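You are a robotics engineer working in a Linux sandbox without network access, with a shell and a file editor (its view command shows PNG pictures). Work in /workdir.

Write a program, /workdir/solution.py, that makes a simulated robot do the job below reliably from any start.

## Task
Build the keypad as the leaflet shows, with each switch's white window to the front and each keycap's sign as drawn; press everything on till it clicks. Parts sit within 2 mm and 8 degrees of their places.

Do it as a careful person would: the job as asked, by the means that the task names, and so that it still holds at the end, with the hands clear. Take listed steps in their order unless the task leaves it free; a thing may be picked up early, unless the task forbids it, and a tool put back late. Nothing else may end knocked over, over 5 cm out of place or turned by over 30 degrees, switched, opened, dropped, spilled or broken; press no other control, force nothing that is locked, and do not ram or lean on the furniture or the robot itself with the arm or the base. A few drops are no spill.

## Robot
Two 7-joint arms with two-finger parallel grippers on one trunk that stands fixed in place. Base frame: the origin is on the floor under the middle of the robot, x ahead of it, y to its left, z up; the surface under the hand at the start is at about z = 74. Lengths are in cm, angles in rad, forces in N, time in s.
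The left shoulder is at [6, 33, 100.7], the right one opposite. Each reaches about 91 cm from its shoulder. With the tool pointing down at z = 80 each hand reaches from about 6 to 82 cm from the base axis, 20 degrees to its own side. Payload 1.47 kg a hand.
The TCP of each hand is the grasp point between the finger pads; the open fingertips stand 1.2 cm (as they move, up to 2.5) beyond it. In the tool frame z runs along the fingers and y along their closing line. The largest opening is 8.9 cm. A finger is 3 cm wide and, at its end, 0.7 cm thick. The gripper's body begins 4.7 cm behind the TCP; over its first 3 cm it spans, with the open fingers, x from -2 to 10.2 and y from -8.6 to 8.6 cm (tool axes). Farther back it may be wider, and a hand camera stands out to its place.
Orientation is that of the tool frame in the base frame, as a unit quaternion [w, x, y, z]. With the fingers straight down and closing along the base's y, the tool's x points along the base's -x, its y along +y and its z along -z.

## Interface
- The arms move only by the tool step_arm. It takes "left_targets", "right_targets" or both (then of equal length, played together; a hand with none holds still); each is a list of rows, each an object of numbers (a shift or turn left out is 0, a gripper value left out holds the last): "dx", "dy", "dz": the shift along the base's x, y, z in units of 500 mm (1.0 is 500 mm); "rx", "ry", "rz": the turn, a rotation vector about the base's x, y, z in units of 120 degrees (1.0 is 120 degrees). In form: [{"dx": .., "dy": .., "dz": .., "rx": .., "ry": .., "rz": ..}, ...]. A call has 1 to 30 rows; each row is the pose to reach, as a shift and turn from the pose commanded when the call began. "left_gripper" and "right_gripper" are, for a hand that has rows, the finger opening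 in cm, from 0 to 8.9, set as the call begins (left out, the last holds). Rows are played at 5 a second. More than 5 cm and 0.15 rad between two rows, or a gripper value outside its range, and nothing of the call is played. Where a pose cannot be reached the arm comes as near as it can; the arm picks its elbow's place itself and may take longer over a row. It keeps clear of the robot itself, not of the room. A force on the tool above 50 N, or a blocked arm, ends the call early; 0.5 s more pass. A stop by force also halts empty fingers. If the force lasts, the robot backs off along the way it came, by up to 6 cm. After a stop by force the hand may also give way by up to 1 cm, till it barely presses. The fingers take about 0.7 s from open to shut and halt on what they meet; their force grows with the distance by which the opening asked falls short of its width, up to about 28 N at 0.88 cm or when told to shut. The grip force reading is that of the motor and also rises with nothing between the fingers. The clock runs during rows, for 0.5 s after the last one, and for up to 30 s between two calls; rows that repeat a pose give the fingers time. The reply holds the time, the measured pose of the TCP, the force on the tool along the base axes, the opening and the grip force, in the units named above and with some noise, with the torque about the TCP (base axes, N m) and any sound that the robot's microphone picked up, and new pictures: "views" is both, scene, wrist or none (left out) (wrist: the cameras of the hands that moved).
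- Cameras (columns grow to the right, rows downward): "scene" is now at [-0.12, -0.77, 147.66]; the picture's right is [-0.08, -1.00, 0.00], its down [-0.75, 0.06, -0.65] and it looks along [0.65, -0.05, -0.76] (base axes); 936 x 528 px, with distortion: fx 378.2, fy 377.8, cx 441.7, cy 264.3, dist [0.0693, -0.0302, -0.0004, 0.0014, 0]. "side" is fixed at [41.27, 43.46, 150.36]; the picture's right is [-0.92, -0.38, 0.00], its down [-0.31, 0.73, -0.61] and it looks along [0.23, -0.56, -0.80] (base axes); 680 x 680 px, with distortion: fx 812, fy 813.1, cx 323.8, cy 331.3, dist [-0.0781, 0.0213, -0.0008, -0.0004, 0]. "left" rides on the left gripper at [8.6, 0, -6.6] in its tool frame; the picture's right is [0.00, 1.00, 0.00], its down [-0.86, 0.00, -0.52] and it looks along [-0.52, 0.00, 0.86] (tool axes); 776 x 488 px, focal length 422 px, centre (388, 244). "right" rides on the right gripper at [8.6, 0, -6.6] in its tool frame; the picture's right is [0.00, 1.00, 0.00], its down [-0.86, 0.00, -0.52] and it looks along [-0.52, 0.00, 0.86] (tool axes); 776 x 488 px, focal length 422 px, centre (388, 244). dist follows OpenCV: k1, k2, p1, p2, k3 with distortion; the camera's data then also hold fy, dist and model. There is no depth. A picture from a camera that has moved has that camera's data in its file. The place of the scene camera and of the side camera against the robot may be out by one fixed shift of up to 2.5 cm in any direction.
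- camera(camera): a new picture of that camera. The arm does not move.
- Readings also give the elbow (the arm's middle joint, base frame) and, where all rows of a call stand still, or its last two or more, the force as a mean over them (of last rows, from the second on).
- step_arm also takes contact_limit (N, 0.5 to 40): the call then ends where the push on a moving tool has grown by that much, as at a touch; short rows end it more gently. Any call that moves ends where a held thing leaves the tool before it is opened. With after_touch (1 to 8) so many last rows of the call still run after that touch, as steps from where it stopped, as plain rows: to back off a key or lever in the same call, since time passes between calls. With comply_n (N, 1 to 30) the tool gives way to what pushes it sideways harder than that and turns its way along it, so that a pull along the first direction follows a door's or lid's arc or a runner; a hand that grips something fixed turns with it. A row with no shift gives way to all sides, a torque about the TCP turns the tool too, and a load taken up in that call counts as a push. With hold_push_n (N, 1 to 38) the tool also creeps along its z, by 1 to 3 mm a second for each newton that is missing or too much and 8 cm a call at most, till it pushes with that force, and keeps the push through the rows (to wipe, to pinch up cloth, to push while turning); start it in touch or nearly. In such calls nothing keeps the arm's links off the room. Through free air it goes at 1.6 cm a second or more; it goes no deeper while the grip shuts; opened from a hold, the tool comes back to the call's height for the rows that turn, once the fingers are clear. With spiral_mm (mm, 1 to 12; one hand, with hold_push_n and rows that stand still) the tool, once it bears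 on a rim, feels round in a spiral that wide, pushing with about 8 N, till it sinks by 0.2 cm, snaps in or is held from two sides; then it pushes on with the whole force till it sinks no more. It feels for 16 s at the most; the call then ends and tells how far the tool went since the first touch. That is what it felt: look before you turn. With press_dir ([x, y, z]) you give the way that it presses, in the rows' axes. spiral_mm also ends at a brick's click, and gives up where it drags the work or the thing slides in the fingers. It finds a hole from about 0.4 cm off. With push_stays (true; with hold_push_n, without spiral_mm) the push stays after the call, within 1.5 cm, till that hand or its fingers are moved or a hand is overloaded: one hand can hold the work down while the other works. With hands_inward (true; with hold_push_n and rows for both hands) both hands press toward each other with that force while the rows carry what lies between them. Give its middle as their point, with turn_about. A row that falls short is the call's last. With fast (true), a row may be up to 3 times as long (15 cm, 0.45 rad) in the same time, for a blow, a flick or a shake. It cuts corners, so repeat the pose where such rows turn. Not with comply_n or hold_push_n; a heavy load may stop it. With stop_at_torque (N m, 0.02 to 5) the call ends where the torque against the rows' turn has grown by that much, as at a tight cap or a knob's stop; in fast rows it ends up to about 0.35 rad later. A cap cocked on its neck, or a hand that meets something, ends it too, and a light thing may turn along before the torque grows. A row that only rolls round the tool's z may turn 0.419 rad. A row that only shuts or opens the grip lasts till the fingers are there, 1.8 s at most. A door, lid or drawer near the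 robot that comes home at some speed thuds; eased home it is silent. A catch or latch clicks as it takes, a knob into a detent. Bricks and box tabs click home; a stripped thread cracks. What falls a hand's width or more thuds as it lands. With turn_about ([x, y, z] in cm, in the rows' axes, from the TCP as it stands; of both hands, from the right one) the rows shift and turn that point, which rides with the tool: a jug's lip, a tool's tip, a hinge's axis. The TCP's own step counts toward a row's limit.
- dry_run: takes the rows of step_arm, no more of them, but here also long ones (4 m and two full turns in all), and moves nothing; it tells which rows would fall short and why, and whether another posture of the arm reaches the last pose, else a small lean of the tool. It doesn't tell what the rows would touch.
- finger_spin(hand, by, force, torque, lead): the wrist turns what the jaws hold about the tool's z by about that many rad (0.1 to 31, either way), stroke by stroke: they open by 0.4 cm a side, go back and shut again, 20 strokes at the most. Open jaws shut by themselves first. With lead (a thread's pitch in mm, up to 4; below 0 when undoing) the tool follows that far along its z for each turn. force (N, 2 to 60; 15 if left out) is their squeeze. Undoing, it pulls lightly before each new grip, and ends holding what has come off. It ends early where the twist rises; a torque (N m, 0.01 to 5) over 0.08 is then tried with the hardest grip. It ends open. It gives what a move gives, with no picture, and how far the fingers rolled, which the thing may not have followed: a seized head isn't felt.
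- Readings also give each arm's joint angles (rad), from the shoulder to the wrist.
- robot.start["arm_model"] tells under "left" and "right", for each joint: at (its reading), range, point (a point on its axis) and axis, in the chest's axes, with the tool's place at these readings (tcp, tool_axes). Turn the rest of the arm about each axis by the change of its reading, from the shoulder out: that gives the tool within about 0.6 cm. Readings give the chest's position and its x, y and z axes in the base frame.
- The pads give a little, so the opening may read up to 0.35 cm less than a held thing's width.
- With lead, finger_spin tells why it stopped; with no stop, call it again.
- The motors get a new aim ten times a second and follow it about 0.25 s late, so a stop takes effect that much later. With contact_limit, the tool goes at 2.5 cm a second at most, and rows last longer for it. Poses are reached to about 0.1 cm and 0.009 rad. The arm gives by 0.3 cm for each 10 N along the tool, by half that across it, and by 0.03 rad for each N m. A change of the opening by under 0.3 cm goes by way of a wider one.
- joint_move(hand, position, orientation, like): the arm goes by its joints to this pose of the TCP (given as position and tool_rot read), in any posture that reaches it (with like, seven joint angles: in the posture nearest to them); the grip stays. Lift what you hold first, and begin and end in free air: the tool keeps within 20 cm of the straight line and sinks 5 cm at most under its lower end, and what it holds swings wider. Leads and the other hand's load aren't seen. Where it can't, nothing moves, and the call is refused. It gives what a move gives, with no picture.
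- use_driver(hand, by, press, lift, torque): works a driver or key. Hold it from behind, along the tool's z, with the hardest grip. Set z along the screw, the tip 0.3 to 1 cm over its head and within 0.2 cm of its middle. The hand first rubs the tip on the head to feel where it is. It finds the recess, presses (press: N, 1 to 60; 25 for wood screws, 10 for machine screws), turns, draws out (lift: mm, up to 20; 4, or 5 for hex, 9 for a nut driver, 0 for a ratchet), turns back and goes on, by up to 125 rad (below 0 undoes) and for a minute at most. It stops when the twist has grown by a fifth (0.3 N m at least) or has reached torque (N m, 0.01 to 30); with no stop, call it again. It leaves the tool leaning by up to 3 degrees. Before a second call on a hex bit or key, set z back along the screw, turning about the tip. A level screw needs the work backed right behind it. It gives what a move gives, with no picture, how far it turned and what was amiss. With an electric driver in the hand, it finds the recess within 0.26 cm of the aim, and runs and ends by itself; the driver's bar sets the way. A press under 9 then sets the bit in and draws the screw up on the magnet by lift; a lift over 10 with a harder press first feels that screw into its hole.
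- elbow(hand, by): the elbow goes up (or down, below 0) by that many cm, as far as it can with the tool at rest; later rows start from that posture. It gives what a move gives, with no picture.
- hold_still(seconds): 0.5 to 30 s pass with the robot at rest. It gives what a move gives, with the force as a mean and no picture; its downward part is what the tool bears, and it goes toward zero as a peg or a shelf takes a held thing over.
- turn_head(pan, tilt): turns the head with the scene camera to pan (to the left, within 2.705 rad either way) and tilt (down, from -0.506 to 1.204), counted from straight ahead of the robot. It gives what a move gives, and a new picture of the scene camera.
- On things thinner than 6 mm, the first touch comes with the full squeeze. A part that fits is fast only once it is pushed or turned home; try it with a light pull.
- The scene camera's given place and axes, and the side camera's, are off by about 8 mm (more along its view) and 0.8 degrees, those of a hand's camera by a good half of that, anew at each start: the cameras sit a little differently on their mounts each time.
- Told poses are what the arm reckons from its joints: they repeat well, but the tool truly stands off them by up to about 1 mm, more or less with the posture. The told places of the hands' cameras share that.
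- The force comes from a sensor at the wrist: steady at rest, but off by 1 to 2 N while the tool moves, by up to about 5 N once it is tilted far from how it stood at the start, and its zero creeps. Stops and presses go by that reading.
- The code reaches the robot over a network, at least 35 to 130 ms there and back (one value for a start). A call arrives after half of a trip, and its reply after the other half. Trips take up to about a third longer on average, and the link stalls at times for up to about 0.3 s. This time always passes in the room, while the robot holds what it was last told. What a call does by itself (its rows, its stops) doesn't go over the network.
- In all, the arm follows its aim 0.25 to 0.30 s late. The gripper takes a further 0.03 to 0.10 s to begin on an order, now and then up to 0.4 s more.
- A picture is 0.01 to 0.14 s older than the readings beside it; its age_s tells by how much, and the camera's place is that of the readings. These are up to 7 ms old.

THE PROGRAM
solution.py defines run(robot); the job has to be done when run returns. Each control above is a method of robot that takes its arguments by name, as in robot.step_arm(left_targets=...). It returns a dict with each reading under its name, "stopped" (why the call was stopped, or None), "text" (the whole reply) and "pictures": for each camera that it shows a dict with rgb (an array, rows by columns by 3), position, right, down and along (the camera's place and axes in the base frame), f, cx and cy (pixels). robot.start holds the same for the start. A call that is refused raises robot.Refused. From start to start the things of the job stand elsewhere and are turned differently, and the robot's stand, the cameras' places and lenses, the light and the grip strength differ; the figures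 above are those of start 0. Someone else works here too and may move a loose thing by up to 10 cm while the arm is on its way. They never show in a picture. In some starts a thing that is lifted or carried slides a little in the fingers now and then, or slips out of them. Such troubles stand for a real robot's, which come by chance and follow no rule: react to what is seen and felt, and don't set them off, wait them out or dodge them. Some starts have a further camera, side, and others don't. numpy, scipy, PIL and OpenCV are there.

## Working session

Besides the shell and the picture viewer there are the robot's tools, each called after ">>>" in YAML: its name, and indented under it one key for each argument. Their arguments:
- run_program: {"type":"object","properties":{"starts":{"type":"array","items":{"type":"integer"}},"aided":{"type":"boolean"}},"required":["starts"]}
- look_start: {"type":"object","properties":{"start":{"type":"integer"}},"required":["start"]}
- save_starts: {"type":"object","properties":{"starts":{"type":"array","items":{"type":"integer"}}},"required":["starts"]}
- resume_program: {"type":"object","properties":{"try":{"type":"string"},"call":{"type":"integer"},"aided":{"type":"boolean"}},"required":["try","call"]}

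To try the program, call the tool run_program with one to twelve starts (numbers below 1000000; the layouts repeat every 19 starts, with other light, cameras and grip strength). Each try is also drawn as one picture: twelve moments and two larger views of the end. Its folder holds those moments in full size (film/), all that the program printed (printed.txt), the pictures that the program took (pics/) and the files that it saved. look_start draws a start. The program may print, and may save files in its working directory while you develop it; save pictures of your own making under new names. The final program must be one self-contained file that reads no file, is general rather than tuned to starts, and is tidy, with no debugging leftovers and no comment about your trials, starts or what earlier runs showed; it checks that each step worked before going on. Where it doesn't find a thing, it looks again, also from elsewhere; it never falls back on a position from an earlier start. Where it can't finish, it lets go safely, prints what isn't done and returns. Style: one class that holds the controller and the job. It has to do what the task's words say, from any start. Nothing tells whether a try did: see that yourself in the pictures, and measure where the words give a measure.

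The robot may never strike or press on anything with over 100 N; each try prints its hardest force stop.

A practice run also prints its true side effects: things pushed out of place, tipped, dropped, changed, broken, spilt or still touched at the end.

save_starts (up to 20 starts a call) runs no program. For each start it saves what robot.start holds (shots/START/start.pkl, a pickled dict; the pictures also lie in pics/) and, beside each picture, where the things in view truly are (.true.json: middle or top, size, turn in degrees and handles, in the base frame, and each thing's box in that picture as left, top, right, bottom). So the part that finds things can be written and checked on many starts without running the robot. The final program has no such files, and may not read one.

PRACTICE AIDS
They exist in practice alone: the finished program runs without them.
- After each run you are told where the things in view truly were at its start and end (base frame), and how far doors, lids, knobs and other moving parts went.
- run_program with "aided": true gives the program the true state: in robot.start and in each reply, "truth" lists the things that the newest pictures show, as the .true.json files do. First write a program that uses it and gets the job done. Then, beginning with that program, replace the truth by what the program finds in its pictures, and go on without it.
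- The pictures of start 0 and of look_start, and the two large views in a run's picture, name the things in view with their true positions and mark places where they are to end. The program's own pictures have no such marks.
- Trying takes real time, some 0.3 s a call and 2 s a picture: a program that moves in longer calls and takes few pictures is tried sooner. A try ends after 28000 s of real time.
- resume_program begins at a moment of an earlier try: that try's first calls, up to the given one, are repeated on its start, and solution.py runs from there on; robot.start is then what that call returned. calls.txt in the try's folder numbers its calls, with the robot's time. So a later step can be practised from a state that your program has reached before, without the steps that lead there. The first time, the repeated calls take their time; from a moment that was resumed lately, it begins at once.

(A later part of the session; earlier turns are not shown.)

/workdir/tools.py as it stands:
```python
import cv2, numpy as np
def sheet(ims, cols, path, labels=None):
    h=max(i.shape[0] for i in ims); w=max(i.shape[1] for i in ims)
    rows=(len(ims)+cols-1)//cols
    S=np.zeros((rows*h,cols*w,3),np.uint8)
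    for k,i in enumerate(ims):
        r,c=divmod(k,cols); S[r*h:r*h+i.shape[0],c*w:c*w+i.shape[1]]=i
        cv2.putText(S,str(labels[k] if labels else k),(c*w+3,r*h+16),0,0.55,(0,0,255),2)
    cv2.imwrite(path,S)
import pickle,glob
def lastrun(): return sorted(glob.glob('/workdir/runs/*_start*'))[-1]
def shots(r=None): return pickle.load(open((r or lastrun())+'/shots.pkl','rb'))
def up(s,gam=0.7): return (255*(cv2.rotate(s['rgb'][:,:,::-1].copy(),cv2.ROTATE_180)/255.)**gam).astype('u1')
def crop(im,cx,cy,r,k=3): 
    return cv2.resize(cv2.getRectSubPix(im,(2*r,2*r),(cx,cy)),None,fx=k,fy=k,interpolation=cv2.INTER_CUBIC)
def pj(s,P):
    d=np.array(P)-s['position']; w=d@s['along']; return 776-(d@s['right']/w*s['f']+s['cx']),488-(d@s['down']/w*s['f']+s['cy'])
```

>>> run_program:
  starts: [96,97,98,99,100,101,102,103,104,105,106,107]

```text
start 96: the program ran to its end; ended at 592 s after 441 calls; force stops 0; side effects: none; picture: runs/028_start96/film.png
truly, at the start (base frame, cm): key switch middle [61.7, 23.5, 75.8], turned -90.0 degrees; key switch middle [61.7, 20.3, 75.8], turned 0.0 degrees; key switch middle [61.7, 17.1, 75.8], turned -90.0 degrees; key switch middle [61.7, 13.9, 75.8], turned -90.0 degrees; key switch middle [55.7, 23.5, 75.8], turned -180.0 degrees; key switch middle [55.7, 20.3, 75.8], turned -90.0 degrees; key switch middle [55.7, 17.1, 75.8], turned 0.0 degrees; key switch middle [55.7, 13.9, 75.8], turned -90.0 degrees; blue screen middle [70.4, 6.8, 75.3], turned 104.0 degrees; blue keycap middle [57.7, -18.2, 75.2], turned -86.0 degrees; green keycap middle [54.3, -20.1, 75.2], turned -79.0 degrees; purple keycap middle [62.7, -14.0, 75.2], turned -10.0 degrees; red keycap middle [52.7, -9.8, 75.2], turned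 -80.0 degrees; white keycap middle [57.7, -9.8, 75.2], turned -95.0 degrees; yellow keycap middle [62.7, -9.8, 75.2], turned -174.0 degrees; orange keycap middle [52.7, -14.0, 75.2], turned -83.0 degrees
truly, at the end (base frame, cm): key switch middle [55.9, 4.8, 76.5], turned -91.0 degrees; key switch middle [55.9, 6.9, 76.5], turned -90.0 degrees; key switch middle [59.9, 2.7, 76.5], turned -90.0 degrees; key switch middle [59.9, 4.8, 76.5], turned -90.0 degrees; key switch middle [55.9, 0.6, 76.5], turned -90.0 degrees; key switch middle [59.9, 6.9, 76.5], turned -90.0 degrees; key switch middle [55.9, 2.7, 76.5], turned -90.0 degrees; key switch middle [59.9, 0.6, 76.5], turned -91.0 degrees; blue screen middle [63.8, 3.7, 76.6], turned -90.0 degrees; blue keycap middle [59.9, 6.9, 77.5], turned -91.0 degrees; green keycap middle [59.9, 4.8, 77.5], turned -90.0 degrees; purple keycap middle [59.9, 2.7, 77.5], turned -90.0 degrees; red keycap middle [59.9, 0.6, 77.5], turned -90.0 degrees; white keycap middle [55.9, 6.9, 77.5], turned -89.0 degrees; yellow keycap middle [55.9, 4.8, 77.5], turned -90.0 degrees; orange keycap middle [55.9, 2.7, 77.5], turned -90.0 degrees
The keypad is built.

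start 97: the program ran to its end; ended at 562 s after 430 calls; force stops 0; side effects: none; picture: runs/028_start97/film.png
truly, at the start (base frame, cm): key switch middle [61.7, 18.5, 75.8], turned -90.0 degrees; key switch middle [61.7, 15.3, 75.8], turned 0.0 degrees; key switch middle [61.7, 12.1, 75.8], turned -90.0 degrees; key switch middle [61.7, 8.9, 75.8], turned -90.0 degrees; key switch middle [55.7, 18.5, 75.8], turned -180.0 degrees; key switch middle [55.7, 15.3, 75.8], turned -90.0 degrees; key switch middle [55.7, 12.1, 75.8], turned 0.0 degrees; key switch middle [55.7, 8.9, 75.8], turned -90.0 degrees; blue screen middle [55.1, 23.5, 75.5], turned 25.0 degrees; blue keycap middle [58.9, -23.3, 75.2], turned 4.0 degrees; green keycap middle [52.7, -23.2, 75.2], turned -98.0 degrees; purple keycap middle [62.7, -19.0, 75.2], turned -10.0 degrees; red keycap middle [52.7, -14.8, 75.2], turned -80.0 degrees; white keycap middle [57.7, -14.8, 75.2], turned -95.0 degrees; yellow keycap middle [62.7, -14.8, 75.2], turned -174.0 degrees; orange keycap middle [52.7, -19.0, 75.2], turned -83.0 degrees
truly, at the end (base frame, cm): key switch middle [59.9, -0.3, 76.5], turned -90.0 degrees; key switch middle [59.9, 1.8, 76.5], turned -90.0 degrees; key switch middle [55.9, -0.3, 76.5], turned -90.0 degrees; key switch middle [59.9, -4.5, 76.5], turned -90.0 degrees; key switch middle [55.9, -4.5, 76.5], turned -90.0 degrees; key switch middle [59.9, -2.4, 76.5], turned -89.0 degrees; key switch middle [55.9, 1.8, 76.5], turned -90.0 degrees; key switch middle [55.9, -2.4, 76.5], turned -90.0 degrees; blue screen middle [63.8, -1.3, 76.6], turned -90.0 degrees; blue keycap middle [59.9, 1.8, 77.5], turned -90.0 degrees; green keycap middle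 [59.9, -0.3, 77.5], turned -91.0 degrees; purple keycap middle [59.9, -2.4, 77.5], turned -90.0 degrees; red keycap middle [59.9, -4.5, 77.5], turned -90.0 degrees; white keycap middle [55.9, 1.8, 77.5], turned -90.0 degrees; yellow keycap middle [55.9, -0.3, 77.5], turned -91.0 degrees; orange keycap middle [55.9, -2.4, 77.5], turned -90.0 degrees
a finger met something beside the knob; looking again
The keypad is built.

start 98: the program ran to its end; ended at 628 s after 462 calls; force stops 0; side effects: none; picture: runs/028_start98/film.png
truly, at the start (base frame, cm): key switch middle [61.7, 13.5, 75.8], turned -90.0 degrees; key switch middle [61.7, 10.3, 75.8], turned 0.0 degrees; key switch middle [61.7, 7.1, 75.8], turned -90.0 degrees; key switch middle [61.7, 3.9, 75.8], turned -90.0 degrees; key switch middle [55.7, 13.5, 75.8], turned -180.0 degrees; key switch middle [55.7, 10.3, 75.8], turned -90.0 degrees; key switch middle [55.7, 7.1, 75.8], turned 0.0 degrees; key switch middle [55.7, 3.9, 75.8], turned -90.0 degrees; blue screen middle [43.0, -12.9, 75.0], turned -101.0 degrees; blue keycap middle [57.7, -28.2, 75.2], turned -86.0 degrees; green keycap middle [52.7, -28.2, 75.2], turned -98.0 degrees; purple keycap middle [62.7, -24.0, 75.2], turned -10.0 degrees; red keycap middle [51.6, -17.9, 75.2], turned -25.0 degrees; white keycap middle [57.7, -19.8, 75.2], turned -95.0 degrees; yellow keycap middle [62.7, -19.8, 75.2], turned -174.0 degrees; orange keycap middle [52.7, -24.0, 75.2], turned -83.0 degrees
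truly, at the end (base frame, cm): key switch middle [59.9, -5.3, 76.5], turned -90.0 degrees; key switch middle [59.9, -3.2, 76.5], turned -90.0 degrees; key switch middle [59.9, -7.4, 76.5], turned -91.0 degrees; key switch middle [59.9, -9.5, 76.5], turned -90.0 degrees; key switch middle [55.9, -9.5, 76.5], turned -90.0 degrees; key switch middle [55.9, -5.3, 76.5], turned -90.0 degrees; key switch middle [55.9, -3.2, 76.5], turned -90.0 degrees; key switch middle [55.9, -7.4, 76.5], turned -90.0 degrees; blue screen middle [63.8, -6.3, 76.6], turned -90.0 degrees; blue keycap middle [59.9, -3.2, 77.5], turned -90.0 degrees; green keycap middle [59.9, -5.3, 77.5], turned -90.0 degrees; purple keycap middle [59.9, -7.4, 77.5], turned -90.0 degrees; red keycap middle [59.9, -9.5, 77.5], turned -90.0 degrees; white keycap middle [55.9, -3.2, 77.5], turned -90.0 degrees; yellow keycap middle [55.9, -5.3, 77.5], turned -90.0 degrees; orange keycap middle [55.9, -7.4, 77.5], turned -90.0 degrees
The keypad is built.

start 99: the program ran to its end; ended at 710 s after 505 calls; force stops 0; side effects: none; picture: runs/028_start99/film.png
truly, at the start (base frame, cm): key switch middle [61.7, 18.5, 75.8], turned -90.0 degrees; key switch middle [61.7, 15.3, 75.8], turned 0.0 degrees; key switch middle [61.7, 12.1, 75.8], turned -90.0 degrees; key switch middle [61.7, 8.9, 75.8], turned -90.0 degrees; key switch middle [55.7, 18.5, 75.8], turned -180.0 degrees; key switch middle [55.7, 15.3, 75.8], turned -90.0 degrees; key switch middle [55.7, 12.1, 75.8], turned 0.0 degrees; key switch middle [55.7, 8.9, 75.8], turned -90.0 degrees; blue screen middle [50.5, 12.6, 75.3], turned 25.0 degrees; blue keycap middle [57.7, -23.2, 75.2], turned -86.0 degrees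; green keycap middle [52.7, -23.2, 75.2], turned -98.0 degrees; purple keycap middle [62.7, -19.0, 75.2], turned -10.0 degrees; red keycap middle [52.7, -14.8, 75.2], turned -80.0 degrees; white keycap middle [56.3, -13.1, 75.2], turned -121.0 degrees; yellow keycap middle [62.7, -14.8, 75.2], turned -174.0 degrees; orange keycap middle [52.7, -19.0, 75.2], turned -83.0 degrees
truly, at the end (base frame, cm): key switch middle [59.9, -2.4, 76.5], turned -90.0 degrees; key switch middle [59.9, 1.8, 76.5], turned -90.0 degrees; key switch middle [55.9, -0.3, 76.5], turned -90.0 degrees; key switch middle [59.9, -4.5, 76.5], turned -90.0 degrees; key switch middle [55.9, -2.4, 76.5], turned -89.0 degrees; key switch middle [59.9, -0.3, 76.5], turned -90.0 degrees; key switch middle [55.9, 1.8, 76.5], turned -90.0 degrees; key switch middle [55.9, -4.5, 76.5], turned -90.0 degrees; blue screen middle [63.8, -1.3, 76.6], turned -90.0 degrees; blue keycap middle [59.9, 1.8, 77.5], turned -90.0 degrees; green keycap middle [59.9, -0.3, 77.5], turned -90.0 degrees; purple keycap middle [59.9, -2.4, 77.5], turned -90.0 degrees; red keycap middle [59.9, -4.5, 77.5], turned -90.0 degrees; white keycap middle [55.9, 1.8, 77.5], turned -90.0 degrees; yellow keycap middle [55.9, -0.3, 77.5], turned -91.0 degrees; orange keycap middle [55.9, -2.4, 77.5], turned -89.0 degrees
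the part slipped out of the fingers; looking again
The keypad is built.

start 100: the program ran to its end; ended at 598 s after 440 calls; force stops 0; side effects: none; picture: runs/028_start100/film.png
truly, at the start (base frame, cm): key switch middle [61.7, 8.5, 75.8], turned -90.0 degrees; key switch middle [61.7, 5.3, 75.8], turned 0.0 degrees; key switch middle [61.7, 2.1, 75.8], turned -90.0 degrees; key switch middle [61.7, -1.1, 75.8], turned -90.0 degrees; key switch middle [55.7, 8.5, 75.8], turned -180.0 degrees; key switch middle [55.7, 5.3, 75.8], turned -90.0 degrees; key switch middle [55.7, 2.1, 75.8], turned 0.0 degrees; key switch middle [55.7, -1.1, 75.8], turned -90.0 degrees; blue screen middle [75.4, 10.3, 75.3], turned -4.0 degrees; blue keycap middle [57.7, -33.2, 75.2], turned -86.0 degrees; green keycap middle [52.7, -33.2, 75.2], turned -98.0 degrees; purple keycap middle [62.7, -29.0, 75.2], turned -10.0 degrees; red keycap middle [53.4, -23.8, 75.2], turned -111.0 degrees; white keycap middle [57.7, -24.8, 75.2], turned -95.0 degrees; yellow keycap middle [62.7, -24.8, 75.2], turned -174.0 degrees; orange keycap middle [52.7, -29.0, 75.2], turned -83.0 degrees
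truly, at the end (base frame, cm): key switch middle [55.9, -12.3, 76.5], turned -90.0 degrees; key switch middle [59.9, -8.1, 76.5], turned -90.0 degrees; key switch middle [59.9, -10.2, 76.5], turned -90.0 degrees; key switch middle [59.9, -14.4, 76.5], turned -90.0 degrees; key switch middle [55.9, -14.4, 76.5], turned -90.0 degrees; key switch middle [55.9, -10.2, 76.5], turned -90.0 degrees; key switch middle [59.9, -12.3, 76.5], turned -90.0 degrees; key switch middle [55.9, -8.1, 76.5], turned -90.0 degrees; blue screen middle [63.8, -11.3, 76.6], turned -90.0 degrees; blue keycap middle [59.9, -8.1, 77.5], turned -90.0 degrees; green keycap middle [59.9, -10.2, 77.5], turned -90.0 degrees; purple keycap middle [59.9, -12.3, 77.5], turned -90.0 degrees; red keycap middle [59.9, -14.4, 77.5], turned -90.0 degrees; white keycap middle [55.9, -8.1, 77.5], turned -90.0 degrees; yellow keycap middle [55.9, -10.2, 77.5], turned -90.0 degrees; orange keycap middle [55.9, -12.3, 77.5], turned -90.0 degrees
The keypad is built.

start 101: the program ran to its end; ended at 540 s after 433 calls; force stops 0; side effects: none; picture: runs/028_start101/film.png
truly, at the start (base frame, cm): key switch middle [66.7, 23.5, 75.8], turned -90.0 degrees; key switch middle [66.7, 20.3, 75.8], turned 0.0 degrees; key switch middle [66.7, 17.1, 75.8], turned -90.0 degrees; key switch middle [66.7, 13.9, 75.8], turned -90.0 degrees; key switch middle [60.7, 23.5, 75.8], turned -180.0 degrees; key switch middle [60.7, 20.3, 75.8], turned -90.0 degrees; key switch middle [60.7, 17.1, 75.8], turned 0.0 degrees; key switch middle [60.7, 13.9, 75.8], turned -90.0 degrees; blue screen middle [54.8, 6.3, 75.3], turned -178.0 degrees; blue keycap middle [62.7, -18.2, 75.2],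 turned -86.0 degrees; green keycap middle [56.6, -17.9, 75.2], turned -112.0 degrees; purple keycap middle [67.7, -14.0, 75.2], turned -10.0 degrees; red keycap middle [57.6, -7.9, 75.2], turned 82.0 degrees; white keycap middle [62.7, -9.8, 75.2], turned -95.0 degrees; yellow keycap middle [66.4, -9.0, 75.2], turned -71.0 degrees; orange keycap middle [57.7, -14.0, 75.2], turned -83.0 degrees
truly, at the end (base frame, cm): key switch middle [64.9, 0.6, 76.5], turned -90.0 degrees; key switch middle [60.9, 4.8, 76.5], turned -90.0 degrees; key switch middle [64.9, 6.9, 76.5], turned -90.0 degrees; key switch middle [64.9, 2.7, 76.5], turned -90.0 degrees; key switch middle [60.9, 0.6, 76.5], turned -90.0 degrees; key switch middle [64.9, 4.8, 76.5], turned -90.0 degrees; key switch middle [60.9, 2.7, 76.5], turned -90.0 degrees; key switch middle [60.9, 6.9, 76.5], turned -90.0 degrees; blue screen middle [68.8, 3.7, 76.6], turned -90.0 degrees; blue keycap middle [64.9, 6.9, 77.5], turned -90.0 degrees; green keycap middle [64.9, 4.8, 77.5], turned -90.0 degrees; purple keycap middle [64.9, 2.7, 77.5], turned -91.0 degrees; red keycap middle [64.9, 0.6, 77.5], turned -90.0 degrees; white keycap middle [60.9, 6.9, 77.5], turned -90.0 degrees; yellow keycap middle [60.9, 4.8, 77.5], turned -90.0 degrees; orange keycap middle [60.9, 2.7, 77.5], turned -90.0 degrees
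The keypad is built.

start 102: the program ran to its end; ended at 526 s after 411 calls; force stops 0; side effects: none; picture: runs/028_start102/film.png
truly, at the start (base frame, cm): key switch middle [61.7, 18.5, 75.8], turned -90.0 degrees; key switch middle [61.7, 15.3, 75.8], turned 0.0 degrees; key switch middle [61.7, 12.1, 75.8], turned -90.0 degrees; key switch middle [61.7, 8.9, 75.8], turned -90.0 degrees; key switch middle [55.7, 18.5, 75.8], turned -180.0 degrees; key switch middle [55.7, 15.3, 75.8], turned -90.0 degrees; key switch middle [55.7, 12.1, 75.8], turned 0.0 degrees; key switch middle [55.7, 8.9, 75.8], turned -90.0 degrees; blue screen middle [52.8, 19.9, 75.3], turned 84.0 degrees; blue keycap middle [57.7, -23.2, 75.2], turned -86.0 degrees; green keycap middle [52.7, -23.2, 75.2], turned -98.0 degrees; purple keycap middle [62.7, -19.0, 75.2], turned -10.0 degrees; red keycap middle [52.7, -14.8, 75.2], turned -80.0 degrees; white keycap middle [57.7, -14.8, 75.2], turned -95.0 degrees; yellow keycap middle [62.7, -14.8, 75.2], turned -174.0 degrees; orange keycap middle [52.7, -19.0, 75.2], turned -83.0 degrees
truly, at the end (base frame, cm): key switch middle [59.8, -2.4, 76.5], turned -89.0 degrees; key switch middle [55.8, -2.5, 76.5], turned -89.0 degrees; key switch middle [59.8, -4.5, 76.5], turned -89.0 degrees; key switch middle [55.8, -0.4, 76.5], turned -90.0 degrees; key switch middle [55.8, -4.6, 76.5], turned -89.0 degrees; key switch middle [59.8, -0.3, 76.5], turned -89.0 degrees; key switch middle [59.7, 1.8, 76.5], turned -89.0 degrees; key switch middle [55.7, 1.7, 76.5], turned -89.0 degrees; blue screen middle [63.7, -1.3, 76.6], turned -89.0 degrees; blue keycap middle [59.7, 1.8, 77.5], turned -89.0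 degrees; green keycap middle [59.8, -0.3, 77.5], turned -89.0 degrees; purple keycap middle [59.8, -2.4, 77.5], turned -89.0 degrees; red keycap middle [59.8, -4.5, 77.5], turned -89.0 degrees; white keycap middle [55.7, 1.7, 77.5], turned -90.0 degrees; yellow keycap middle [55.8, -0.4, 77.5], turned -89.0 degrees; orange keycap middle [55.8, -2.5, 77.5], turned -89.0 degrees
The keypad is built.

start 103: the program ran to its end; ended at 712 s after 568 calls; force stops 0; side effects: none; picture: runs/028_start103/film.png
truly, at the start (base frame, cm): key switch middle [61.7, 18.5, 75.8], turned -90.0 degrees; key switch middle [61.7, 15.3, 75.8], turned 0.0 degrees; key switch middle [61.7, 12.1, 75.8], turned -90.0 degrees; key switch middle [61.7, 8.9, 75.8], turned -90.0 degrees; key switch middle [55.7, 18.5, 75.8], turned -180.0 degrees; key switch middle [55.7, 15.3, 75.8], turned -90.0 degrees; key switch middle [55.7, 12.1, 75.8], turned 0.0 degrees; key switch middle [55.7, 8.9, 75.8], turned -90.0 degrees; blue screen middle [68.4, -13.5, 75.3], turned 87.0 degrees; blue keycap middle [57.7, -23.2, 75.2], turned -86.0 degrees; green keycap middle [52.7, -23.2, 75.2], turned -98.0 degrees; purple keycap middle [62.7, -19.0, 75.2], turned -10.0 degrees; red keycap middle [52.7, -14.8, 75.2], turned -80.0 degrees; white keycap middle [57.7, -14.8, 75.2], turned -95.0 degrees; yellow keycap middle [61.3, -12.9, 75.2], turned -19.0 degrees; orange keycap middle [52.7, -19.0, 75.2], turned -83.0 degrees
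truly, at the end (base frame, cm): key switch middle [59.9, -2.4, 76.5], turned -90.0 degrees; key switch middle [55.9, -2.3, 76.5], turned -90.0 degrees; key switch middle [55.9, -0.2, 76.5], turned -90.0 degrees; key switch middle [59.9, -4.5, 76.5], turned -90.0 degrees; key switch middle [55.9, -4.4, 76.5], turned -90.0 degrees; key switch middle [59.9, -0.3, 76.5], turned -90.0 degrees; key switch middle [59.9, 1.8, 76.5], turned -90.0 degrees; key switch middle [55.9, 1.9, 76.5], turned -90.0 degrees; blue screen middle [63.8, -1.3, 76.6], turned -90.0 degrees; blue keycap middle [59.9, 1.8, 77.5], turned -89.0 degrees; green keycap middle [59.9, -0.3, 77.5], turned -90.0 degrees; purple keycap middle [59.9, -2.4, 77.5], turned -90.0 degrees; red keycap middle [59.9, -4.5, 77.5], turned -90.0 degrees; white keycap middle [55.9, 1.9, 77.5], turned -90.0 degrees; yellow keycap middle [55.9, -0.2, 77.5], turned -90.0 degrees; orange keycap middle [55.9, -2.3, 77.5], turned -90.0 degrees
a finger met something beside the yellow keycap; looking again
The keypad is built.

start 104: the program ran to its end; ended at 564 s after 435 calls; force stops 0; side effects: none; picture: runs/028_start104/film.png
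truly, at the start (base frame, cm): key switch middle [66.7, 18.5, 75.8], turned -90.0 degrees; key switch middle [66.7, 15.3, 75.8], turned 0.0 degrees; key switch middle [66.7, 12.1, 75.8], turned -90.0 degrees; key switch middle [66.7, 8.9, 75.8], turned -90.0 degrees; key switch middle [60.7, 18.5, 75.8], turned -180.0 degrees; key switch middle [60.7, 15.3, 75.8], turned -90.0 degrees; key switch middle [60.7, 12.1, 75.8], turned 0.0 degrees; key switch middle [60.7, 8.9, 75.8], turned -90.0 degrees; blue screen middle [73.1, -17.0, 75.3], turned 19.0 degrees; blue keycap middle [62.7, -23.2, 75.2], turned -86.0 degrees; green keycap middle [56.9, -24.9, 75.2], turned 153.0 degrees; purple keycap middle [67.7, -19.0, 75.2], turned -10.0 degrees; red keycap middle [57.7, -14.8, 75.2], turned -80.0 degrees; white keycap middle [62.7, -14.8, 75.2], turned -95.0 degrees; yellow keycap middle [67.7, -14.8, 75.2], turned -174.0 degrees; orange keycap middle [57.7, -19.0, 75.2], turned -83.0 degrees
truly, at the end (base frame, cm): key switch middle [64.8, -0.2, 76.5], turned -90.0 degrees; key switch middle [64.8, 1.9, 76.5], turned -90.0 degrees; key switch middle [64.8, -2.3, 76.5], turned -90.0 degrees; key switch middle [60.8, -0.2, 76.5], turned -89.0 degrees; key switch middle [60.8, -4.4, 76.5], turned -90.0 degrees; key switch middle [60.8, -2.3, 76.5], turned -89.0 degrees; key switch middle [60.8, 1.9, 76.5], turned -90.0 degrees; key switch middle [64.8, -4.4, 76.5], turned -90.0 degrees; blue screen middle [68.7, -1.3, 76.6], turned -90.0 degrees; blue keycap middle [64.8, 1.9, 77.5], turned -89.0 degrees; green keycap middle [64.8, -0.2, 77.5], turned -90.0 degrees; purple keycap middle [64.8, -2.3, 77.5], turned -90.0 degrees; red keycap middle [64.8, -4.4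, 77.5], turned -90.0 degrees; white keycap middle [60.8, 1.9, 77.5], turned -90.0 degrees; yellow keycap middle [60.8, -0.2, 77.5], turned -90.0 degrees; orange keycap middle [60.8, -2.3, 77.5], turned -90.0 degrees
The keypad is built.

start 105: the program ran to its end; ended at 682 s after 484 calls; force stops 0; side effects: none; picture: runs/028_start105/film.png
truly, at the start (base frame, cm): key switch middle [66.7, 18.5, 75.8], turned -90.0 degrees; key switch middle [66.7, 15.3, 75.8], turned 0.0 degrees; key switch middle [66.7, 12.1, 75.8], turned -90.0 degrees; key switch middle [66.7, 8.9, 75.8], turned -90.0 degrees; key switch middle [60.7, 18.5, 75.8], turned -180.0 degrees; key switch middle [60.7, 15.3, 75.8], turned -90.0 degrees; key switch middle [60.7, 12.1, 75.8], turned 0.0 degrees; key switch middle [60.7, 8.9, 75.8], turned -90.0 degrees; blue screen middle [67.9, 26.2, 75.0], turned -61.0 degrees; blue keycap middle [62.7, -23.2, 75.2], turned -86.0 degrees; green keycap middle [58.9, -22.3, 75.2], turned -96.0 degrees; purple keycap middle [67.7, -19.0, 75.2], turned -10.0 degrees; red keycap middle [59.4, -14.2, 75.2], turned 139.0 degrees; white keycap middle [63.7, -13.1, 75.2], turned 29.0 degrees; yellow keycap middle [67.7, -14.8, 75.2], turned -174.0 degrees; orange keycap middle [57.7, -19.0, 75.2], turned -83.0 degrees
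truly, at the end (base frame, cm): key switch middle [64.9, -0.3, 76.5], turned -90.0 degrees; key switch middle [64.9, 1.8, 76.5], turned -90.0 degrees; key switch middle [60.9, -0.3, 76.5], turned -90.0 degrees; key switch middle [60.9, -2.4, 76.5], turned -90.0 degrees; key switch middle [60.9, -4.5, 76.5], turned -90.0 degrees; key switch middle [64.9, -2.4, 76.5], turned -90.0 degrees; key switch middle [60.9, 1.8, 76.5], turned -90.0 degrees; key switch middle [64.9, -4.5, 76.5], turned -90.0 degrees; blue screen middle [68.8, -1.3, 76.6], turned -90.0 degrees; blue keycap middle [64.9, 1.8, 77.5], turned -90.0 degrees; green keycap middle [64.9, -0.3, 77.5], turned -90.0 degrees; purple keycap middle [64.9, -2.4, 77.5], turned -90.0 degrees; red keycap middle [64.9, -4.5, 77.5], turned -90.0 degrees; white keycap middle [60.9, 1.8, 77.5], turned -90.0 degrees; yellow keycap middle [60.9, -0.3, 77.5], turned -90.0 degrees; orange keycap middle [60.9, -2.4, 77.5], turned -90.0 degrees
the part slipped out of the fingers; looking again
The keypad is built.

start 106: the program ran to its end; ended at 639 s after 521 calls; force stops 0; side effects: none; picture: runs/028_start106/film.png
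truly, at the start (base frame, cm): key switch middle [71.7, 13.5, 75.8], turned -90.0 degrees; key switch middle [71.7, 10.3, 75.8], turned 0.0 degrees; key switch middle [71.7, 7.1, 75.8], turned -90.0 degrees; key switch middle [71.7, 3.9, 75.8], turned -90.0 degrees; key switch middle [65.7, 13.5, 75.8], turned -180.0 degrees; key switch middle [65.7, 10.3, 75.8], turned -90.0 degrees; key switch middle [65.7, 7.1, 75.8], turned 0.0 degrees; key switch middle [65.7, 3.9, 75.8], turned -90.0 degrees; blue screen middle [74.8, 19.4, 75.6], turned -34.0 degrees; blue keycap middle [67.7, -28.2, 75.2], turned -86.0 degrees; green keycap middle [63.3, -29.7, 75.2], turned 62.0 degrees; purple keycap middle [72.7, -24.0, 75.2], turned -10.0 degrees; red keycap middle [62.7, -19.8, 75.2], turned -80.0 degrees; white keycap middle [67.7, -19.8, 75.2], turned -95.0 degrees; yellow keycap middle [72.7, -19.8, 75.2], turned -174.0 degrees; orange keycap middle [63.6, -24.3, 75.2], turned -23.0 degrees
truly, at the end (base frame, cm): key switch middle [65.9, -5.2, 76.5], turned -90.0 degrees; key switch middle [65.9, -3.1, 76.5], turned -90.0 degrees; key switch middle [65.9, -7.3, 76.5], turned -90.0 degrees; key switch middle [65.9, -9.4, 76.5], turned -90.0 degrees; key switch middle [69.9, -9.4, 76.5], turned -90.0 degrees; key switch middle [69.9, -7.3, 76.5], turned -91.0 degrees; key switch middle [69.9, -5.2, 76.5], turned -90.0 degrees; key switch middle [69.9, -3.1, 76.5], turned -90.0 degrees; blue screen middle [73.8, -6.3, 76.6], turned -91.0 degrees; blue keycap middle [69.9, -3.1, 77.5], turned -90.0 degrees; green keycap middle [69.9, -5.2, 77.5], turned -90.0 degrees; purple keycap middle [69.9, -7.3, 77.5], turned -90.0 degrees; red keycap middle [69.9, -9.4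, 77.5], turned -91.0 degrees; white keycap middle [65.9, -3.1, 77.5], turned -91.0 degrees; yellow keycap middle [65.9, -5.2, 77.5], turned -91.0 degrees; orange keycap middle [65.9, -7.3, 77.5], turned -90.0 degrees
The keypad is built.

start 107: the program ran to its end; ended at 799 s after 549 calls; force stops 0; side effects: none; picture: runs/028_start107/film.png
truly, at the start (base frame, cm): key switch middle [71.7, 23.5, 75.8], turned -90.0 degrees; key switch middle [71.7, 20.3, 75.8], turned 0.0 degrees; key switch middle [71.7, 17.1, 75.8], turned -90.0 degrees; key switch middle [71.7, 13.9, 75.8], turned -90.0 degrees; key switch middle [65.7, 23.5, 75.8], turned -180.0 degrees; key switch middle [65.7, 20.3, 75.8], turned -90.0 degrees; key switch middle [65.7, 17.1, 75.8], turned 0.0 degrees; key switch middle [65.7, 13.9, 75.8], turned -90.0 degrees; blue screen middle [63.9, 28.4, 75.4], turned 143.0 degrees; blue keycap middle [67.7, -18.2, 75.2], turned -86.0 degrees; green keycap middle [62.7, -18.2, 75.2], turned -98.0 degrees; purple keycap middle [72.7, -14.0, 75.2], turned -10.0 degrees; red keycap middle [62.7, -9.8, 75.2], turned -80.0 degrees; white keycap middle [67.7, -9.8, 75.2], turned -95.0 degrees; yellow keycap middle [72.7, -9.8, 75.2], turned -174.0 degrees; orange keycap middle [62.7, -14.0, 75.2], turned -83.0 degrees
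truly, at the end (base frame, cm): key switch middle [69.8, 2.6, 76.5], turned -90.0 degrees; key switch middle [65.8, 4.7, 76.5], turned -90.0 degrees; key switch middle [69.8, 4.7, 76.5], turned -90.0 degrees; key switch middle [69.8, 6.8, 76.5], turned -90.0 degrees; key switch middle [65.8, 0.5, 76.5], turned -90.0 degrees; key switch middle [69.8, 0.5, 76.5], turned -90.0 degrees; key switch middle [65.8, 2.6, 76.5], turned -90.0 degrees; key switch middle [65.8, 6.8, 76.5], turned -90.0 degrees; blue screen middle [73.7, 3.7, 76.6], turned -90.0 degrees; blue keycap middle [69.8, 6.8, 77.5], turned -90.0 degrees; green keycap middle [69.8, 4.7, 77.5], turned -90.0 degrees; purple keycap middle [69.8, 2.6, 77.5], turned -90.0 degrees; red keycap middle [69.8, 0.5, 77.5], turned -90.0 degrees; white keycap middle [65.8, 6.8, 77.5], turned -90.0 degrees; yellow keycap middle [65.8, 4.7, 77.5], turned -89.0 degrees; orange keycap middle [65.8, 2.6, 77.5], turned -90.0 degrees
the part slipped out of the fingers; looking again
the part slipped out of the fingers; looking again
The keypad is built.
```

```bash
cd /workdir; cat t_sheet.py; ls runs/028_start96 runs/028_start96/film; ls runs/028_start96/pics | tail -6; cmp solution.py old/sol_028_final.py && echo same
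```

```text
import sys,cv2,glob
from tools import sheet
run,out,cols=sys.argv[1],sys.argv[2],int(sys.argv[3])
ims=[];labs=[]
for n in sys.argv[4:]:
    f=glob.glob(f'runs/{run}/pics/{int(n):03d}_*.png')[0]
    im=cv2.rotate(cv2.imread(f),cv2.ROTATE_180)
    ims.append((255*(im/255.)**0.8).astype('u1'));labs.append(f.split('/')[-1])
sheet(ims,cols,out,labs)
runs/028_start96:
calls.txt
film
film.png
pics
printed.txt
solution.py

runs/028_start96/film:
00_0s.png
01_31s.png
02_79s.png
03_101s.png
04_125s.png
05_158s.png
06_187s.png
07_237s.png
08_310s.png
09_391s.png
10_483s.png
11_592s.png
459_left.json
459_left.png
469_left.json
469_left.png
482_left.json
482_left.png
same
```

```bash
cd /workdir && cat > t_end.py <<'E'
import sys,cv2,glob,numpy as np
from tools import sheet
run=sys.argv[1]; ims=[];labs=[]
for s in sys.argv[3:]:
    f=sorted(glob.glob(f'runs/{run}_start{s}/pics/*.png'),key=lambda p:int(p.split('/')[-1].split('_')[0]))[-1]
    im=cv2.rotate(cv2.imread(f),cv2.ROTATE_180)[60:420,198:578]
    im=cv2.resize(im,None,fx=1.4,fy=1.4,interpolation=cv2.INTER_CUBIC)
    ims.append((255*(im/255.)**0.8).astype('u1'));labs.append(s+' '+f.split('/')[-1])
sheet(ims,3,sys.argv[2],labs)
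E
python t_end.py 028 v/end28a.png 96 97 98 99 100 101; python t_end.py 028 v/end28b.png 102 103 104 105 106 107
```

```text
(no output)
```

View /workdir/v/end28a.png

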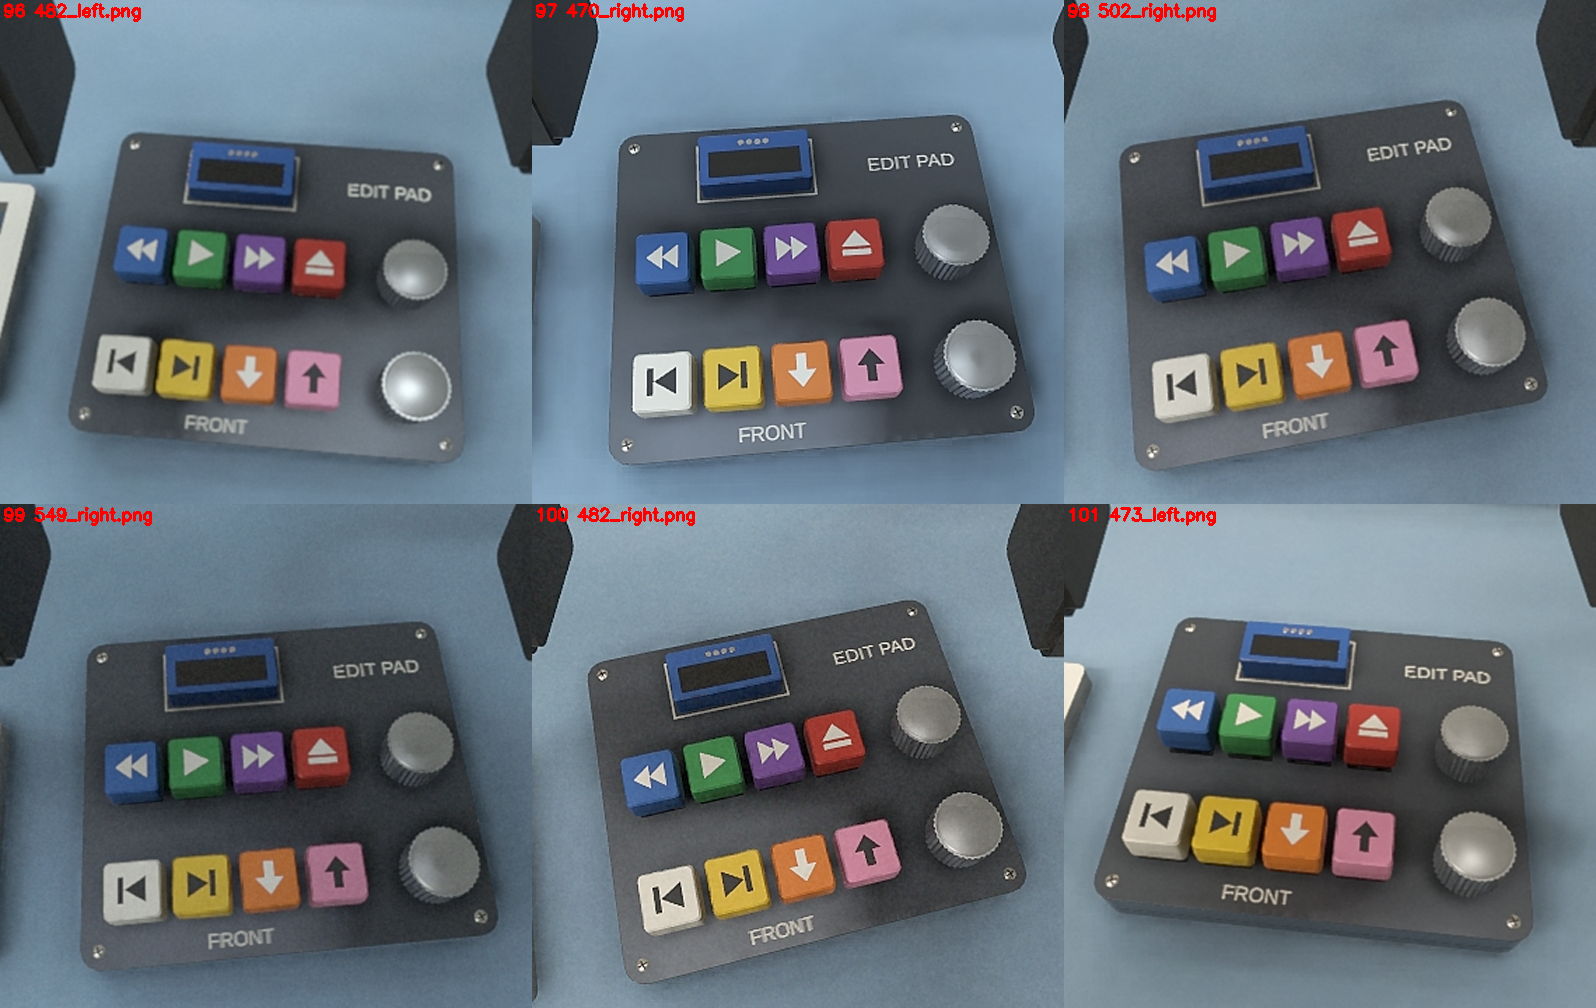

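View /workdir/v/end28b.png

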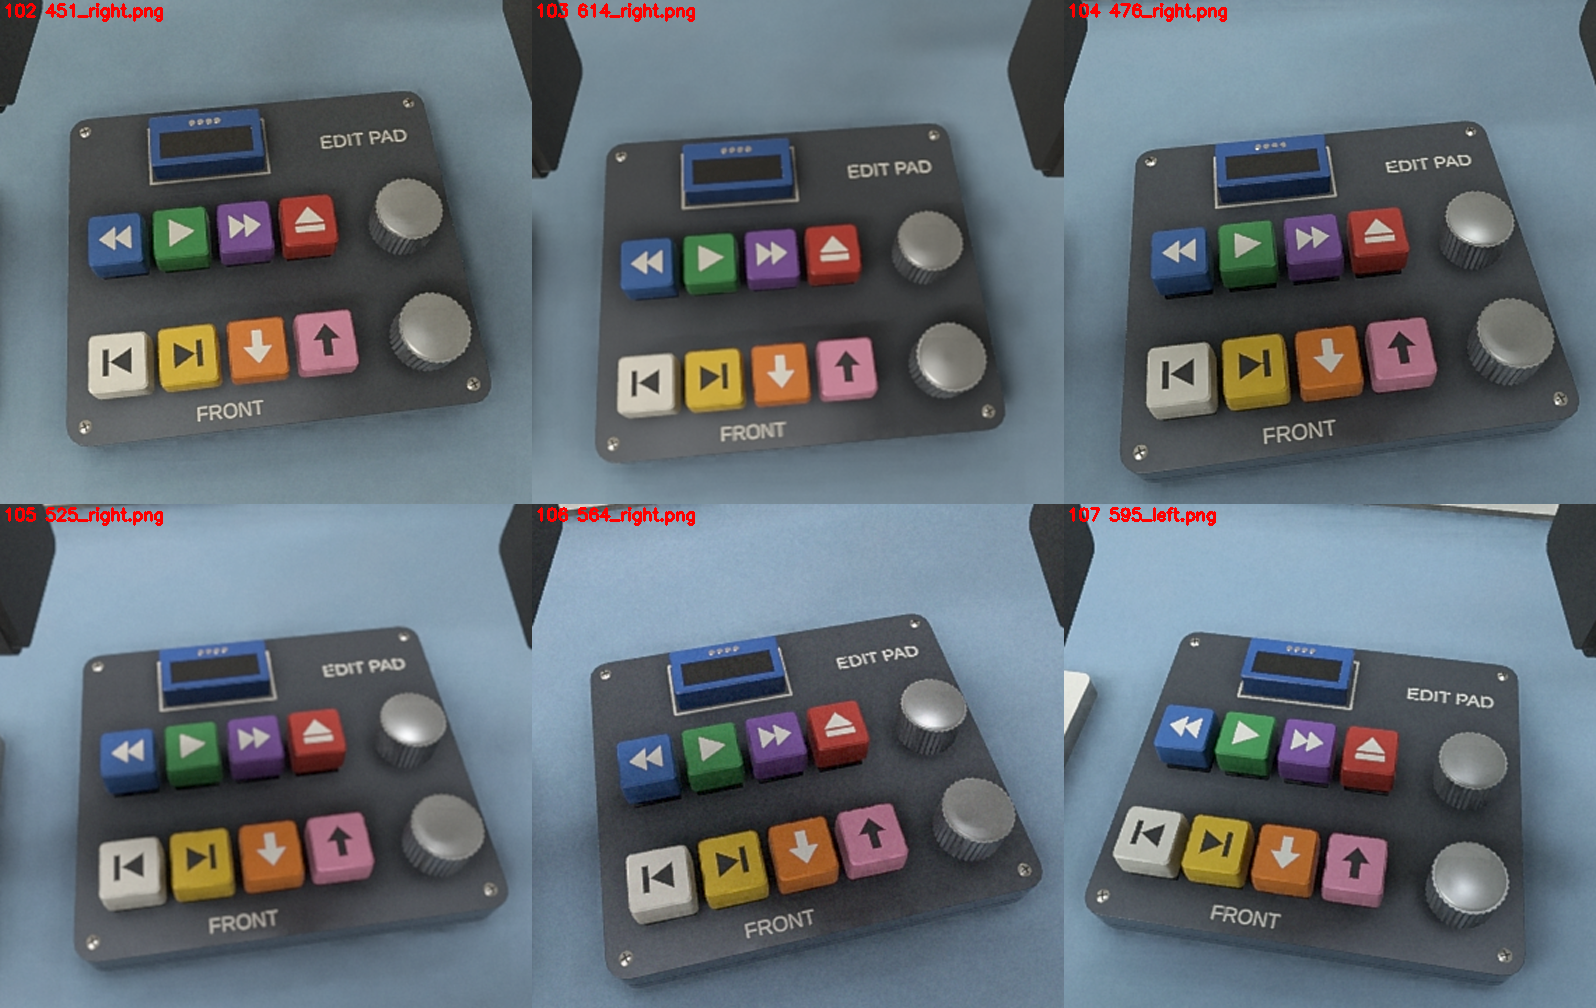

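```bash
cd /workdir && head -3 runs/028_start107/calls.txt | cut -c1-300; for s in $(seq 96 107); do echo -n "$s snaps $(grep -o 'snap' runs/028_start$s/calls.txt | wc -l) pops $(grep -o 'pop' runs/028_start$s/calls.txt | wc -l); "; done; echo; sed -n 1,32p solution.py; grep -n "#" solution.py | cut -c1-150; grep -n "^class \|^import\|^from" solution.py
```

```text
1 1.8 s joint_move
2 2.7 s step_arm
3 2.8 s camera
96 snaps 0 pops 0; 97 snaps 0 pops 0; 98 snaps 0 pops 0; 99 snaps 0 pops 0; 100 snaps 0 pops 0; 101 snaps 0 pops 0; 102 snaps 0 pops 0; 103 snaps 0 pops 0; 104 snaps 0 pops 0; 105 snaps 0 pops 0; 106 snaps 0 pops 0; 107 snaps 0 pops 0; 
"""Builds the keypad of the leaflet: switches, screen, two rows of keycaps, knobs.

Every part has a small polygon model.  The hand cameras find a part by comparing drawn models
with the picture and measure its pose by fitting the model's edges.  A planner picks the hand
and the grasp that suit both the part's pose and its seat, and each part is pressed till it clicks.
Lengths are in cm, forces in N, angles in rad; a pose is a 4 x 4 matrix.
"""
from contextlib import suppress
from itertools import product
from operator import itemgetter
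from types import SimpleNamespace as Record

import cv2
import numpy as np
from scipy import ndimage
from scipy.spatial import ConvexHull, cKDTree
from scipy.spatial.transform import Rotation

X, Y, Z = np.eye(3)
SAME, DEG = np.eye(4), np.pi / 180
first = itemgetter(0)


# ---------------------------------------------------------------- poses

def shift(at):
    pose = np.eye(4)
    pose[:3, 3] = at
    return pose


def turn(vector):
24:# ---------------------------------------------------------------- poses
87:# ---------------------------------------------------------------- models
142:# ---------------------------------------------------------------- the kit
143:# A part's x points to the back of the keypad, its y to the left and its z up.
158:# The leaflet's keycaps, back row then front row, from the left: colour, sign, its way, ink.
231:# A finger's z points outward from its pad and its y from the tip toward the wrist.
278:# ---------------------------------------------------------------- pictures
279:# A view is a picture with its camera: rgb, focal length f, centre, pose, and the fingers in it.
450:# ---------------------------------------------------------------- finding things
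732:# ---------------------------------------------------------------- room, reach and grasps
733:# The room is a map of heights.  Arrays of tool poses are judged all at once.
997:# ---------------------------------------------------------------- the robot
1004:# What a failed step raises, and what a picture with nothing to measure in it may raise.
1007:# How well a part's pose is known: roughly, from one clear view of it upright, from three sides.
1033:    # ------------------------------------------------------------ moving
1126:    # ------------------------------------------------------------ seeing
1417:    # ------------------------------------------------------------ planning
1495:    # ------------------------------------------------------------ handling
1669:    # ------------------------------------------------------------ the job
8:from contextlib import suppress
9:from itertools import product
10:from operator import itemgetter
11:from types import SimpleNamespace as Record
13:import cv2
14:import numpy as np
15:from scipy import ndimage
16:from scipy.spatial import ConvexHull, cKDTree
17:from scipy.spatial.transform import Rotation
1011:class KeypadBuilder:
```

View /workdir/runs/028_start107/film.png

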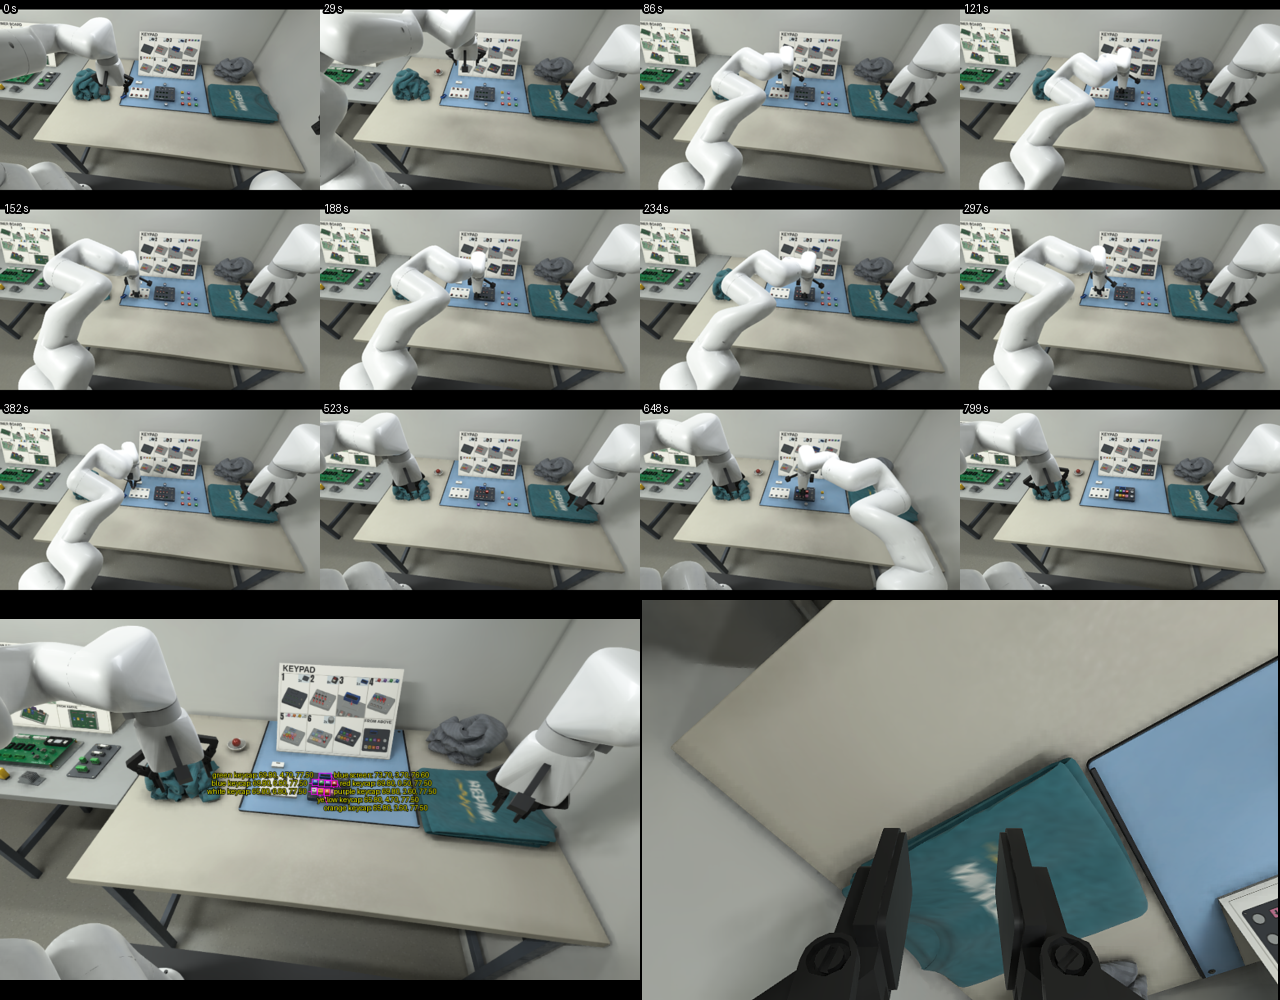

